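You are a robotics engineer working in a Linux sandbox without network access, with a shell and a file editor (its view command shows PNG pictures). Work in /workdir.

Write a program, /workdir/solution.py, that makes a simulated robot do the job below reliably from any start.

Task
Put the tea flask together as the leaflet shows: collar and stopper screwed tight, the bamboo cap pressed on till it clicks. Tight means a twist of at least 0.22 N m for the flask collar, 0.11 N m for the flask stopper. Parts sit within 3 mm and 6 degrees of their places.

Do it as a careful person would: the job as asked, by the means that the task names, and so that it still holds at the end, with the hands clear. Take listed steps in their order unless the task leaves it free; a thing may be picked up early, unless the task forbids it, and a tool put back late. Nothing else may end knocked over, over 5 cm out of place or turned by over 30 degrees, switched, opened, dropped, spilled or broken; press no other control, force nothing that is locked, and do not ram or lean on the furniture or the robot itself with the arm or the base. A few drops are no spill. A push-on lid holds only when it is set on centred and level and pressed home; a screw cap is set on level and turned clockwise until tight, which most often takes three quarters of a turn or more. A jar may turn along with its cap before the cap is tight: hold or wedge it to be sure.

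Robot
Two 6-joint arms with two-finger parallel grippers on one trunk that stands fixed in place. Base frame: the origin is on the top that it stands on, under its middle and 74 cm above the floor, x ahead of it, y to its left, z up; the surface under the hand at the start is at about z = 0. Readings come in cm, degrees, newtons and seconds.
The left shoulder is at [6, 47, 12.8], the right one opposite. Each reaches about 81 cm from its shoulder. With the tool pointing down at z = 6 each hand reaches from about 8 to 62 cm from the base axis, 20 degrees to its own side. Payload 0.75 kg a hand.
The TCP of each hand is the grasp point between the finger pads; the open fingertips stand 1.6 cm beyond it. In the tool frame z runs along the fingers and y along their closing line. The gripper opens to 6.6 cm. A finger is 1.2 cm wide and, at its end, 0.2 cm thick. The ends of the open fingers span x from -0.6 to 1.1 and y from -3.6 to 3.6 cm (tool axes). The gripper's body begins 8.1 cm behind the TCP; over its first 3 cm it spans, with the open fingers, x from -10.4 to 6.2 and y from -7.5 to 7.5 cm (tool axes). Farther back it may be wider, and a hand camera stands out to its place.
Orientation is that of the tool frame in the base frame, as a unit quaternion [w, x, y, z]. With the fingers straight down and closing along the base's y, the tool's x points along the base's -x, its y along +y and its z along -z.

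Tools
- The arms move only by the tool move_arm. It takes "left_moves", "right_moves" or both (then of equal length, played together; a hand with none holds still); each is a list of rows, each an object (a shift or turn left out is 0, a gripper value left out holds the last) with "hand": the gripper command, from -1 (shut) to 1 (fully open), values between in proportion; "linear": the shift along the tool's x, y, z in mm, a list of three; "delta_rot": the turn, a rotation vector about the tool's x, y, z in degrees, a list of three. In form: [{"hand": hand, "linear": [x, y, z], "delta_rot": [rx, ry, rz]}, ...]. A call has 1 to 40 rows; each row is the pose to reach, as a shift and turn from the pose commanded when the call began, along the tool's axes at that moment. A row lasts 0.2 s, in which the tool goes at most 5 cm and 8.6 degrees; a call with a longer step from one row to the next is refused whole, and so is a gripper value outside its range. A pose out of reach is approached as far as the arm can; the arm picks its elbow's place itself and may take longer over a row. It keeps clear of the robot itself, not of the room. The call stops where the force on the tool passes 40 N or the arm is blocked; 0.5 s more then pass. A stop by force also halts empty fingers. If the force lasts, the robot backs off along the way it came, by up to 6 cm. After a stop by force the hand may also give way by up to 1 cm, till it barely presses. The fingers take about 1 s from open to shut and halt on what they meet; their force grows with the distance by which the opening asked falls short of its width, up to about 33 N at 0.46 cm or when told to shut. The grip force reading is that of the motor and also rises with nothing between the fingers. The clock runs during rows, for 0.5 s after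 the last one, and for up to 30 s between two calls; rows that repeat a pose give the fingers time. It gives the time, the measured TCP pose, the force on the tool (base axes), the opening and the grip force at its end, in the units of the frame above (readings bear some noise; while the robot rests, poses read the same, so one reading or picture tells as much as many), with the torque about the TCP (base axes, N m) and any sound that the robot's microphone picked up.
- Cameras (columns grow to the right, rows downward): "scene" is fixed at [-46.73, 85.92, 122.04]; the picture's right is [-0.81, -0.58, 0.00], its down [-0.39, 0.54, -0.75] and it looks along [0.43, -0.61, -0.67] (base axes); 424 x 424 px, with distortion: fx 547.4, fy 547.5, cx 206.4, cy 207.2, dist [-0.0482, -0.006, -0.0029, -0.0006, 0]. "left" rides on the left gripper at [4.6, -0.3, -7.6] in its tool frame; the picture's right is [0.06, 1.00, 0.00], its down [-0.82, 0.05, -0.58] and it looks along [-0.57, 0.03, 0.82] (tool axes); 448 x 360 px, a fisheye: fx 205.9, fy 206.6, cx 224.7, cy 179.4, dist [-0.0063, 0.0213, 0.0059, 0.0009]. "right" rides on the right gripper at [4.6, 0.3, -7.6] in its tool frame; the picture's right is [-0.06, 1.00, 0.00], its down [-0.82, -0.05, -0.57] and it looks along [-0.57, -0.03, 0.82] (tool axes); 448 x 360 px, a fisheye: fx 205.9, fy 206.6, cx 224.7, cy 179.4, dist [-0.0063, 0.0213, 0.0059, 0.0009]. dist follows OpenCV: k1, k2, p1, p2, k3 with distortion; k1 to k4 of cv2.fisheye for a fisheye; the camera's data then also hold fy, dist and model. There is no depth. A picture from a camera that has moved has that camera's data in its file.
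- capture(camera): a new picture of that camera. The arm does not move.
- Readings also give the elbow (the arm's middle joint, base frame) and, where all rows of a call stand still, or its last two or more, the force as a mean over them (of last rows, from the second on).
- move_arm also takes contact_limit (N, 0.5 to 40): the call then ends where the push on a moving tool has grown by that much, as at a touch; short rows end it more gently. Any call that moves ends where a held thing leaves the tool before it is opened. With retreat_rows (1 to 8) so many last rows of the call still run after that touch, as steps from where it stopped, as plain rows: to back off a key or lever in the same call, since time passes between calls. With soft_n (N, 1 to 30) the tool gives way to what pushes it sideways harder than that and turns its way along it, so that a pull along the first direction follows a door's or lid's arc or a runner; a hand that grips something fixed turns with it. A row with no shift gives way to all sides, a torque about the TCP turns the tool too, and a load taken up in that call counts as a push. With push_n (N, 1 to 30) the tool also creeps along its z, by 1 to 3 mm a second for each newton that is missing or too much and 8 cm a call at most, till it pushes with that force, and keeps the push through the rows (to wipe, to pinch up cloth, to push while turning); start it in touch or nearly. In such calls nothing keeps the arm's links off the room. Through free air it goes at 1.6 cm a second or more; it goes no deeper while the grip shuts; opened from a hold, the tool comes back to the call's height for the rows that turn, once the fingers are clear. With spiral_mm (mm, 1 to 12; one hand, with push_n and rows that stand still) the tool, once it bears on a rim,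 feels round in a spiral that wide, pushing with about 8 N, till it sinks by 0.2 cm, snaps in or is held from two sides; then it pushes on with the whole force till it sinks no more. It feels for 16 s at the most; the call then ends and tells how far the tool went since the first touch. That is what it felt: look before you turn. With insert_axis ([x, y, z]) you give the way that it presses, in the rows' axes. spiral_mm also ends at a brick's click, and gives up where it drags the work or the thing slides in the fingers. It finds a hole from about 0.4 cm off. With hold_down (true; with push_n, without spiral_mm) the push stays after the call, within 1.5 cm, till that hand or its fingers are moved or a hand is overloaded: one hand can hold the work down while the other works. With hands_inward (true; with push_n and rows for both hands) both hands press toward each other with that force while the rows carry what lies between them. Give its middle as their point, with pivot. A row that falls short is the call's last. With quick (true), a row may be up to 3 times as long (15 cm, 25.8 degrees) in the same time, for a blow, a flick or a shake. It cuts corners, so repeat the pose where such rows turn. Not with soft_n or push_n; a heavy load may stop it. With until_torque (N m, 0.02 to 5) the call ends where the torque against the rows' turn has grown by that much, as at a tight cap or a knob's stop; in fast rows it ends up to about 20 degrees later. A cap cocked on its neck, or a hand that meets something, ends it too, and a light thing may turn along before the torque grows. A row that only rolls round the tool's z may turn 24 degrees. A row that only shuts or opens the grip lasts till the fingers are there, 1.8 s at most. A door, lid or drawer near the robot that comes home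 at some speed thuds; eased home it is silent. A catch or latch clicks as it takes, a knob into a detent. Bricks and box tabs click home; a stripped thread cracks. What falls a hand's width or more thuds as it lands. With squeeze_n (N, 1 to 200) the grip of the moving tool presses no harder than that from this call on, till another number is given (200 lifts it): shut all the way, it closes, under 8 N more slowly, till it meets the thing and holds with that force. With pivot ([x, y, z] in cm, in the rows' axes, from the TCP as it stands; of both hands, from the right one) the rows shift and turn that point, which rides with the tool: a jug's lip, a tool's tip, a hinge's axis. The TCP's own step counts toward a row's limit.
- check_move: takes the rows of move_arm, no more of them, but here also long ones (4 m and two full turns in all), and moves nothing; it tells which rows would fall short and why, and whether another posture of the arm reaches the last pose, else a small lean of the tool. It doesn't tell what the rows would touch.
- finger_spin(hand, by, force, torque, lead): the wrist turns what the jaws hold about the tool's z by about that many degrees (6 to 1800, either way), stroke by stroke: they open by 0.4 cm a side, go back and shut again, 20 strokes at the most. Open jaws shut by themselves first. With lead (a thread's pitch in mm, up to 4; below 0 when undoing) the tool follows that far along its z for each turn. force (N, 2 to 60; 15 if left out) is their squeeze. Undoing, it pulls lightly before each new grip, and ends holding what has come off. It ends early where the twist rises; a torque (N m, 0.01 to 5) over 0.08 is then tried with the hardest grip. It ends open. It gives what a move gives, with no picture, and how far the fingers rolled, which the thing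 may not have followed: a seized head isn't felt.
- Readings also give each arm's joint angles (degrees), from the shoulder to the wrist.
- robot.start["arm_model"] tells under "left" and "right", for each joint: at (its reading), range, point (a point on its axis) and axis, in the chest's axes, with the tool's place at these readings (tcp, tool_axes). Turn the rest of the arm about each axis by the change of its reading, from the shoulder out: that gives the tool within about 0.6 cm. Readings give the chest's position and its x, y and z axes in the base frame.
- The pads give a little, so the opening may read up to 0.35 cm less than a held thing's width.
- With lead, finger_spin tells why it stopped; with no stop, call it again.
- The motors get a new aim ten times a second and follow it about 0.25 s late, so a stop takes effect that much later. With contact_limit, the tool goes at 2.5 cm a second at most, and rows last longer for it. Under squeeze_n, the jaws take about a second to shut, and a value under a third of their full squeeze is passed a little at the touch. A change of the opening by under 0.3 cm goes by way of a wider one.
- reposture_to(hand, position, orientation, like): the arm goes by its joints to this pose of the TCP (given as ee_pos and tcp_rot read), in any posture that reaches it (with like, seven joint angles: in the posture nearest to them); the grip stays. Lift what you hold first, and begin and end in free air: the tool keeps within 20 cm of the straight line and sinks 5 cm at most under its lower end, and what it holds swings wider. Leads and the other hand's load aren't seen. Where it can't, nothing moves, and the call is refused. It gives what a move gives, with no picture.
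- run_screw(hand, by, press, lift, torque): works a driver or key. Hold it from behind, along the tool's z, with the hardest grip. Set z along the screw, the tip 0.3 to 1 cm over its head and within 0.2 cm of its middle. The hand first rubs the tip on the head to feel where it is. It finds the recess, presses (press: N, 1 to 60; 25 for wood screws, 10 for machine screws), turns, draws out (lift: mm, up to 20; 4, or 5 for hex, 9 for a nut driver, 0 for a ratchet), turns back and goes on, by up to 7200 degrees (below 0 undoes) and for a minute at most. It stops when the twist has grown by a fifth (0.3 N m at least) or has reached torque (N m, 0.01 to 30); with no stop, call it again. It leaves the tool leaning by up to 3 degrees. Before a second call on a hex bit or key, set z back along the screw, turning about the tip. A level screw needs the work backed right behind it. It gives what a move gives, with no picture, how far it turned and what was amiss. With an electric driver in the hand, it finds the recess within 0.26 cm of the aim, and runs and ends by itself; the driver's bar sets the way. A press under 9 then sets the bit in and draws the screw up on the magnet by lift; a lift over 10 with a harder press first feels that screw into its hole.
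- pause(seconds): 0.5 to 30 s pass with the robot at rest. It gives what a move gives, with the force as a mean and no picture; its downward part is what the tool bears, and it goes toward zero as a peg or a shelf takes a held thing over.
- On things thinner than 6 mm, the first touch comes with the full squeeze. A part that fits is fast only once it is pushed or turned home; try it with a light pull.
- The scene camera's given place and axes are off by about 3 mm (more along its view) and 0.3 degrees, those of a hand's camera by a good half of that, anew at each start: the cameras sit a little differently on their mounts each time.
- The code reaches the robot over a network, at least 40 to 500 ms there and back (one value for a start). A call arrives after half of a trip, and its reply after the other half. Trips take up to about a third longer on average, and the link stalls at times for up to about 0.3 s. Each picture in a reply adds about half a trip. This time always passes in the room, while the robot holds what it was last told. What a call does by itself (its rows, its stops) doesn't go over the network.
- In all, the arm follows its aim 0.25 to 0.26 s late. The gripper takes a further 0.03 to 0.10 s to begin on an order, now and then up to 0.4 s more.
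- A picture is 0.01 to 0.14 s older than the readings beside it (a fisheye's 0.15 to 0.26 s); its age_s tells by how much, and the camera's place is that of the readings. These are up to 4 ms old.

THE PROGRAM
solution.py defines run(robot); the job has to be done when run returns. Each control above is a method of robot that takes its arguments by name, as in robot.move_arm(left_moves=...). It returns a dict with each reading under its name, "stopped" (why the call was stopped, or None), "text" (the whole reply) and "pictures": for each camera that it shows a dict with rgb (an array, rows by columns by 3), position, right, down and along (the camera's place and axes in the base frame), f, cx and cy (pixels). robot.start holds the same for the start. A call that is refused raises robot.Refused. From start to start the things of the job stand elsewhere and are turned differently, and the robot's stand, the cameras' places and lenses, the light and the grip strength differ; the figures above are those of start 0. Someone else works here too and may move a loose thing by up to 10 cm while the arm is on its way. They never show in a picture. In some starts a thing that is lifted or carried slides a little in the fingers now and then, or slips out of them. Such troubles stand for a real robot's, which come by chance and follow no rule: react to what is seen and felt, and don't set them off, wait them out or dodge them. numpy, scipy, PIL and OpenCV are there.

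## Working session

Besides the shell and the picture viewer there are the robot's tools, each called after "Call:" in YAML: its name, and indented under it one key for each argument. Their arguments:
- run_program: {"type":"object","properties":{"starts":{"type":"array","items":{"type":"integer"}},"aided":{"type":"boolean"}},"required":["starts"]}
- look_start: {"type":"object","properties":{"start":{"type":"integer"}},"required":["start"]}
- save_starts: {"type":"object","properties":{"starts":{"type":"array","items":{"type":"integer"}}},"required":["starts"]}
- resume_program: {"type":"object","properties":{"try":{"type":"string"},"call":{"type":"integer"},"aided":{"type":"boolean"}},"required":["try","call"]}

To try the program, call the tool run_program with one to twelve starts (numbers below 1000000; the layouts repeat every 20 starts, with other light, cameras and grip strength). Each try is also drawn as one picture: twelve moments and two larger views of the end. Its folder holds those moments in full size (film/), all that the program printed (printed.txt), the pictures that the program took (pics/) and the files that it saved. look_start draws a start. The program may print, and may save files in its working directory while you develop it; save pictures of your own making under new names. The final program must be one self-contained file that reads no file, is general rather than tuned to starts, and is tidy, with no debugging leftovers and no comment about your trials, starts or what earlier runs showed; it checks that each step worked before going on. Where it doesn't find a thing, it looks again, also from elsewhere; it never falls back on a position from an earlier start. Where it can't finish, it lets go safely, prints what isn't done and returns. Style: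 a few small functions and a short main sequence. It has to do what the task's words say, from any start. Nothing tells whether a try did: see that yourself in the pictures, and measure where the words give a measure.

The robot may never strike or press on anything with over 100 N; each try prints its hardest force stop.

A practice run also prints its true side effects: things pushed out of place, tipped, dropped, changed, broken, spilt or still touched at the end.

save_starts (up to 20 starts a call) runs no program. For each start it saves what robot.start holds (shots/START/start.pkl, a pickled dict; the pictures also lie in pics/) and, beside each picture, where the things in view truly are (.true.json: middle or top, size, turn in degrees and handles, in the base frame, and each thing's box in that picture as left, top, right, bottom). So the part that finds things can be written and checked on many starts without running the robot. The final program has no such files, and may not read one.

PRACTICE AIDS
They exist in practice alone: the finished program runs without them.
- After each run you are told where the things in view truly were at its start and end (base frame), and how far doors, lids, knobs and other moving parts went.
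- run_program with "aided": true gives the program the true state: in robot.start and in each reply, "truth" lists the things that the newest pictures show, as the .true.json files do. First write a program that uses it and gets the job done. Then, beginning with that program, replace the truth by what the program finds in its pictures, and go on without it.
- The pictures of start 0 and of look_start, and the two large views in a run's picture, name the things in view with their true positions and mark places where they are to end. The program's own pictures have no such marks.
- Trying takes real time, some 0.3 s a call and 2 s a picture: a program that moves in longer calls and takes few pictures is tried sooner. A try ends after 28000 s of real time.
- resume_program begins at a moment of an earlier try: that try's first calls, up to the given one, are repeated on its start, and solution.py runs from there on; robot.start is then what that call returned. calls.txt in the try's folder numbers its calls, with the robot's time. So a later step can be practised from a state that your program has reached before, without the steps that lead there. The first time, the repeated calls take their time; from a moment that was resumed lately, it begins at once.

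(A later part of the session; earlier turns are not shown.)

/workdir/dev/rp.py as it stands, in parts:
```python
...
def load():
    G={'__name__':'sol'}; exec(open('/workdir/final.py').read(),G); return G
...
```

View /workdir/runs/015_start1/film.png

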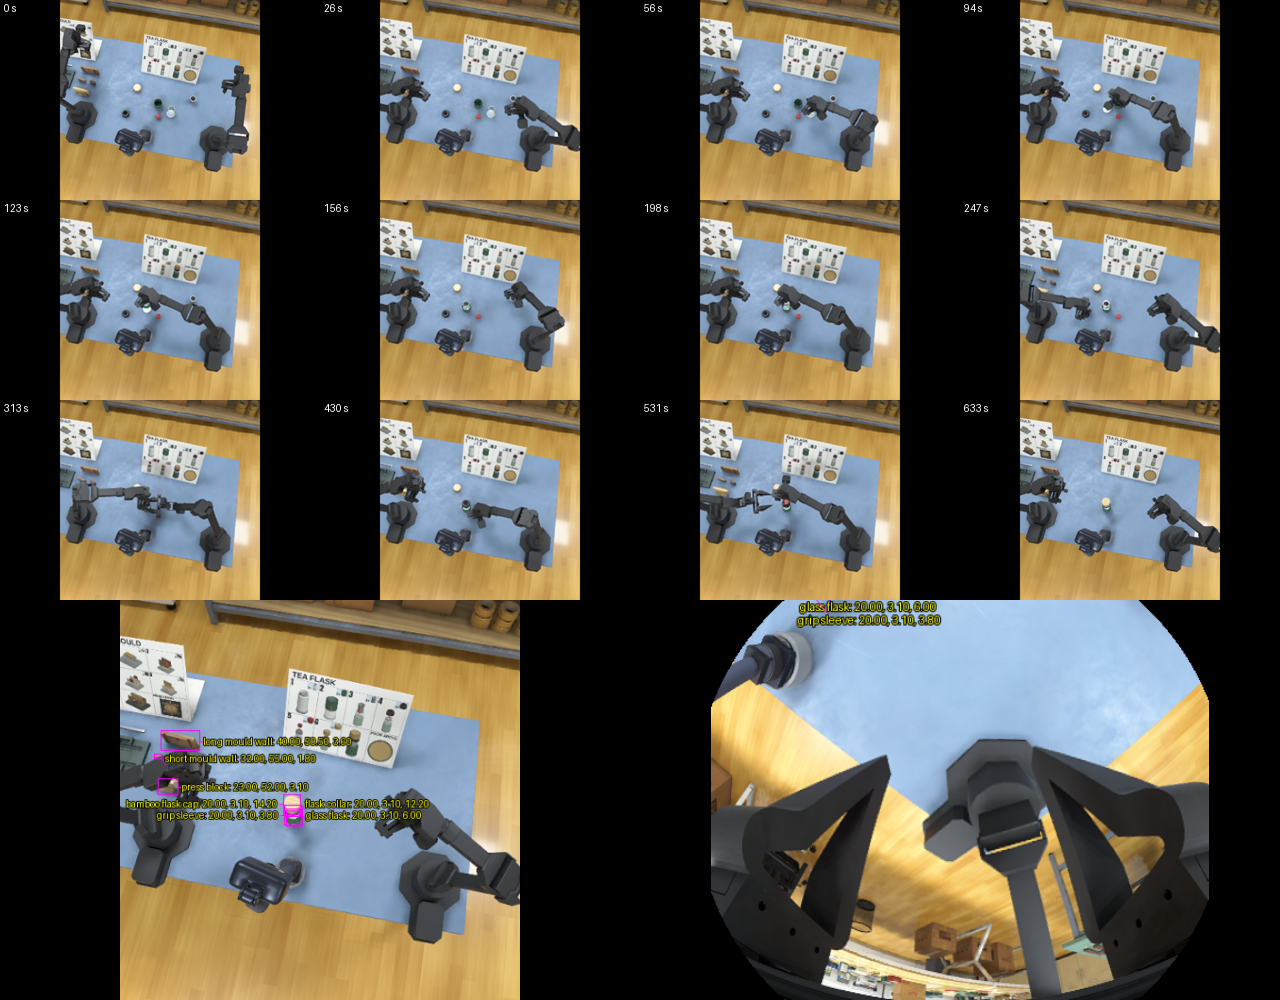

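```bash
cd /workdir/dev; python rp.py ../runs/015_start1 68 85 106 113 129 140 177 264 295 359 397 415; grep "spin 15" ../runs/015_start1/trace.txt | cut -c1-100 | sed -n '1,8p;44,56p;78,100p'
```

```text
195   spin 15 roll 144 lag 0.8 M 0.07 z 13.64 Fz 11 w 5.28
196   spin 15 roll 129 lag 0.8 M 0.04 z 13.64 Fz 10 w 5.28
197   spin 15 roll 114 lag 0.9 M 0.00 z 13.63 Fz 9 w 5.28
198   spin 15 roll 100 lag 1.1 M 0.07 z 13.62 Fz 10 w 5.28
199   spin 15 roll 84 lag 0.7 M 0.10 z 13.61 Fz 10 w 5.28
200   spin 15 roll 69 lag 0.9 M 0.09 z 13.60 Fz 10 w 5.28
201   spin 15 roll 54 lag 0.6 M 0.05 z 13.56 Fz 7 w 5.28
202   spin 15 roll 39 lag 0.5 M 0.05 z 13.55 Fz 6 w 5.28
250   spin 15 roll 130 lag 1.0 M 0.07 z 13.14 Fz 5 w 5.30
251   spin 15 roll 115 lag 0.9 M 0.06 z 13.14 Fz 4 w 5.30
252   spin 15 roll 99 lag 0.6 M 0.03 z 13.12 Fz 2 w 5.30
253   spin 15 roll 84 lag 0.3 M 0.03 z 13.11 Fz 1 w 5.30
254   spin 15 roll 69 lag 0.6 M 0.03 z 13.10 Fz 2 w 5.30
255   spin 15 roll 58 lag 3.9 M 0.59 z 13.09 Fz 4 w 5.30
309   spin 15 roll 146 lag 0.4 M 0.05 z 15.94 Fz 10 w 3.24
310   spin 15 roll 131 lag 0.3 M 0.05 z 15.93 Fz 12 w 3.24
311   spin 15 roll 117 lag 0.6 M 0.06 z 15.92 Fz 10 w 3.24
312   spin 15 roll 102 lag 0.5 M 0.04 z 15.89 Fz 10 w 3.24
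313   spin 15 roll 87 lag 0.7 M 0.04 z 15.88 Fz 5 w 3.24
314   spin 15 roll 71 lag 0.2 M 0.05 z 15.85 Fz 3 w 3.24
315   spin 15 roll 56 lag 0.3 M 0.05 z 15.84 Fz 8 w 3.24
342   spin 15 roll 41 lag 0.4 M 0.07 z 15.44 Fz 1 w 3.18
343   spin 15 roll 26 lag 0.4 M 0.06 z 15.42 Fz 10 w 3.18
344   spin 15 roll 11 lag 0.5 M -0.01 z 15.41 Fz 4 w 3.18
345   spin 15 roll -4 lag 0.4 M 0.06 z 15.40 Fz 4 w 3.18
346   spin 15 roll -19 lag 0.6 M -0.01 z 15.37 Fz -1 w 3.18
347   spin 15 roll -34 lag 0.4 M 0.03 z 15.36 Fz 0 w 3.18
348   spin 15 roll -48 lag 0.8 M 0.12 z 15.35 Fz 4 w 3.18
349   spin 15 roll -63 lag 1.5 M 0.25 z 15.33 Fz 5 w 3.18
```

View /tmp/a.png

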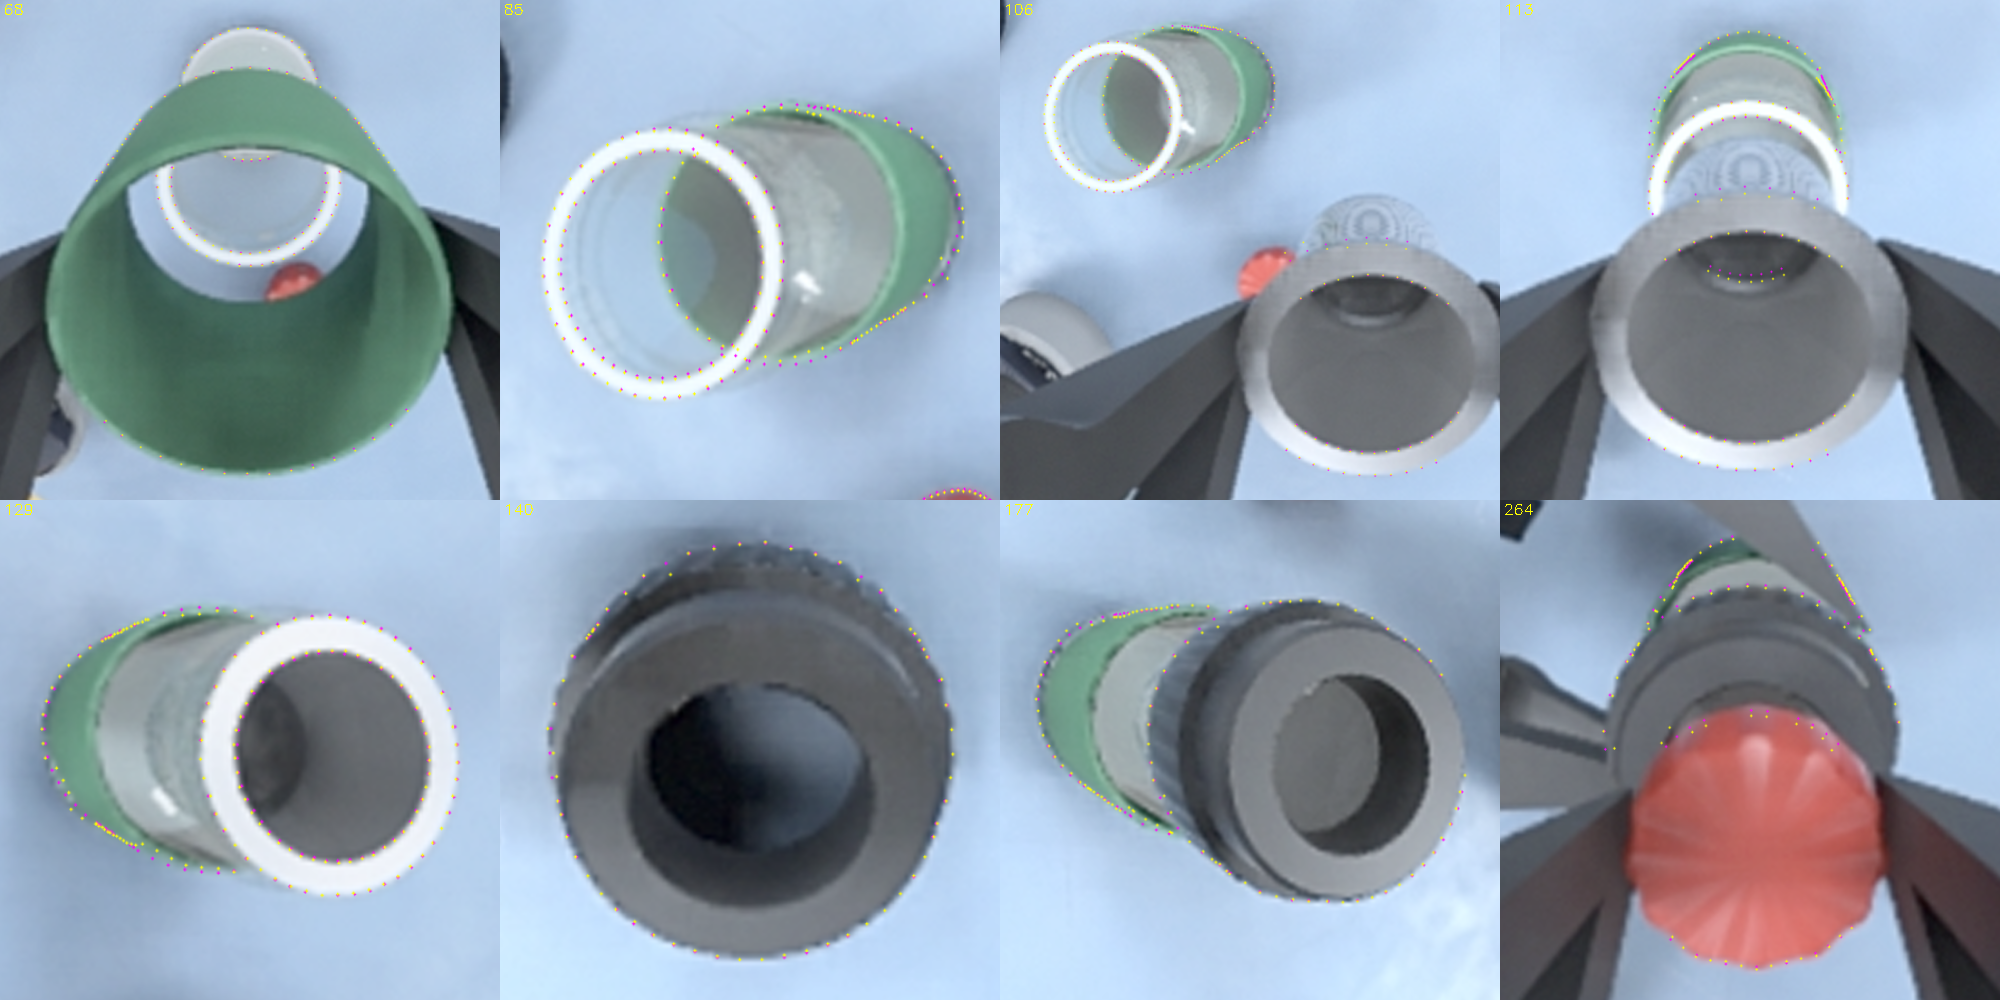

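```bash
cd /workdir; ls -la runs/015_start1 | head -20; python - <<'E'
import pickle
L=pickle.load(open('runs/015_start1/log.pkl','rb'))
for i in (20,23,404):
    r=L[i]['r']; print(L[i]['name'],list(r.keys()),list((r.get('pictures') or {}).keys())); print(r['text'][:900])
E
ls runs/*start3/ | head -40; grep -il "left the tool" runs/*/printed.txt runs/*/calls.txt
```

```text
total 45996
drwxr-xr-x  4 agent agent     4096 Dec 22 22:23 .
drwxr-xr-x 25 agent agent     4096 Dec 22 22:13 ..
-rw-r--r--  1 agent agent     8564 Jan  1  1970 calls.txt
drwxr-xr-x  2 agent agent     4096 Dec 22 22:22 film
-rw-r--r--  1 agent agent  1086844 Jan  1  1970 film.png
-rw-r--r--  1 agent agent 25199305 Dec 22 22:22 log.pkl
drwxr-xr-x  2 agent agent     4096 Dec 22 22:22 pics
-rw-r--r--  1 agent agent       10 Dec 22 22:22 printed.txt
-rw-r--r--  1 agent agent 20707145 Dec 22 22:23 refines.pkl
-rw-r--r--  1 agent agent    46212 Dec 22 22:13 solution.py
-rw-r--r--  1 agent agent    15778 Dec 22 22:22 trace.txt
move_arm ['stopped', 'text', 'time_s', 'left_ee_pos', 'left_tcp_rot', 'left_force', 'left_wrist_torque', 'left_gripper_width', 'left_grasp_force', 'left_joint angles', 'left_elbow', 'right_ee_pos', 'right_tcp_rot', 'right_force', 'right_wrist_torque', 'right_gripper_width', 'right_grasp_force', 'right_joint angles', 'right_elbow', "right joints allow a turn about the tool's z of", 'chest position', 'chest axes', 'truth', 'pictures'] []
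time_s: 41.6
left_ee_pos: [13.88, 27.99, 29.74]
left_tcp_rot: [-0.005, 0.987, -0.158, -0.004]
left_force: [0.6, -2.2, 0.9]
left_wrist_torque: [-0.02, -0.04, 0.01]
left_gripper_width: 6.61
left_grasp_force: 0.1
left_joint angles: [67.4, -26.8, 0.0, 102.5, 0.1, 105.1, -130.8]
left_elbow: [2.86, 54.48, 42.28]
right_ee_pos: [18.79, -14.04, 14.5]
right_tcp_rot: [-0.006, 0.91, 0.415, -0.01]
right_force: [-0.2, 1.0, 4.8]
right_wrist_torque: [-0.33, 0.08, 0.01]
right_gripper_width: 6.61
right_grasp_force: 0.0
right_joint angles: [68.0, 1.3, 0.0, 104.5, 1.4, 74.6, -161.5]
right_elbow: [8.43, -40.97, 42.73]
right joints allow a turn about the tool's z of: [330.0, -10.0]
chest position: [0.01, -0.01, 12.79]
chest axes: [[1.0, 0.0, 0.0], [0.0, 1.0, 0.0], [0.0, 0.0, 1.0]]
capture ['stopped', 'text', 'taken', 'truth', 'pictures'] ['right']
taken
move_arm ['stopped', 'text', 'time_s', 'left_ee_pos', 'left_tcp_rot', 'left_force', 'left_wrist_torque', 'left_gripper_width', 'left_grasp_force', 'left_joint angles', 'left_elbow', 'right_ee_pos', 'right_tcp_rot', 'right_force', 'right_wrist_torque', 'right_gripper_width', 'right_grasp_force', 'right_joint angles', 'right_elbow', "left joints allow a turn about the tool's z of", 'chest position', 'chest axes', 'heard', 'truth', 'pictures'] []
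time_s: 611.6
left_ee_pos: [20.29, 3.72, 14.73]
left_tcp_rot: [-0.001, -0.686, 0.728, -0.012]
left_force: [1.7, -10.2, 14.3]
left_wrist_torque: [0.25, 0.17, -0.04]
left_gripper_width: 5.38
left_grasp_force: 33.0
left_joint angles: [72.0, 19.2, 0.0, 79.4, -0.6, 80.1, 158.6]
left_elbow: [10.73, 32.2, 39.14]
right_ee_pos: [14.33, -28.33, 30.55]
right_tcp_rot: [-0.014, 0.911, 0.411, -0.007]
right_force: [0.0, 0.8, 0.0]
right_wrist_torque: [-0.01, 0.03, 0.03]
right_gripper_width: 6.58
right_grasp_force: 0.2
right_joint angles: [64.2, -27.4, 0.0, 101.3, 1.8, 105.7, -163.9]
right_elbow: [2.19, -54.52, 42.19]
left joints allow a turn about the tool's z of: [330.0, -10.0]
chest position: [0.01, -0.01, 12.79]
chest axes: [[1.0, 0.0, 0.0001], [0.0, 1.0, 0.0], [-0.0001, 0.0, 1.0]]
heard: snap
runs/002_start3/:
pics

runs/003_start3/:
calls.txt
film
film.png
log.pkl
pics
printed.txt
solution.py

runs/004_start3/:
calls.txt
film
film.png
log.pkl
pics
printed.txt
solution.py

runs/005_start3/:
calls.txt
film
film.png
log.pkl
pics
printed.txt
solution.py

runs/006_start3/:
calls.txt
film
film.png
log.pkl
pics
printed.txt
solution.py

runs/007_start3/:
runs/005_start3/printed.txt
```

```bash
cd /workdir; grep -i -B3 -A6 "left the tool" runs/005_start3/printed.txt | cut -c1-250 | head -40; cat runs/005_start3/calls.txt | tail -22 | cut -c1-150
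```

```text
13 lift right t 18.7 p [28.13 -4.98 11.57] cmd-p [0.19 0.4  1.45] dR [ 2.23 -0.86 -0.32] F [-0.2, 0.6, -5.5] M [-0.15, 0.03, -0.01] w 5.13 22.1
      flask [28.2, -5.9, 7.2] tilt 2 yaw 42.0 [1.1, 13.3]
  in hand [-0.09  0.01 -4.36]
   !! 16 move_arm {'stopped': 'stopped in row 4 (right hand): the held thing left the tool; the commanded pose is now the measured one', 'stopped in row 4 (right hand)': 'the held thing left the tool; the commanded pose is now the measured one'}
18 aim right [25.09 -0.01 11.36] err [-0.15  0.07 -0.42] [0.12 0.33 0.35] calls 3
      flask [26.7, -3.4, 6.0] tilt 0 yaw 28.0 [0.0, 12.0]
      flask [26.7, -3.4, 6.0] tilt 0 yaw 28.0 [0.0, 12.0]
22 aim right [23.24  3.46 11.94] err [ 0.14 -0.21 -0.63] [-0.5   0.18 -0.02] calls 3
      flask [26.7, -3.4, 6.0] tilt 0 yaw 28.0 [0.0, 12.0]
      flask [26.7, -3.4, 6.0] tilt 0 yaw 28.0 [0.0, 12.0]
123 138.7 s capture
124 140.6 s move_arm
125 140.8 s capture
126 141.1 s capture
127 143.0 s move_arm
128 143.2 s capture
129 143.5 s capture
130 145.5 s move_arm
131 145.7 s capture
132 146.0 s capture
133 147.9 s move_arm
134 148.1 s capture
135 148.3 s capture
136 150.3 s move_arm
137 150.5 s capture
138 150.7 s capture
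139 152.1 s move_arm
140 152.3 s capture
141 153.7 s move_arm
142 153.8 s capture
143 154.1 s capture
144 156.6 s move_arm
```

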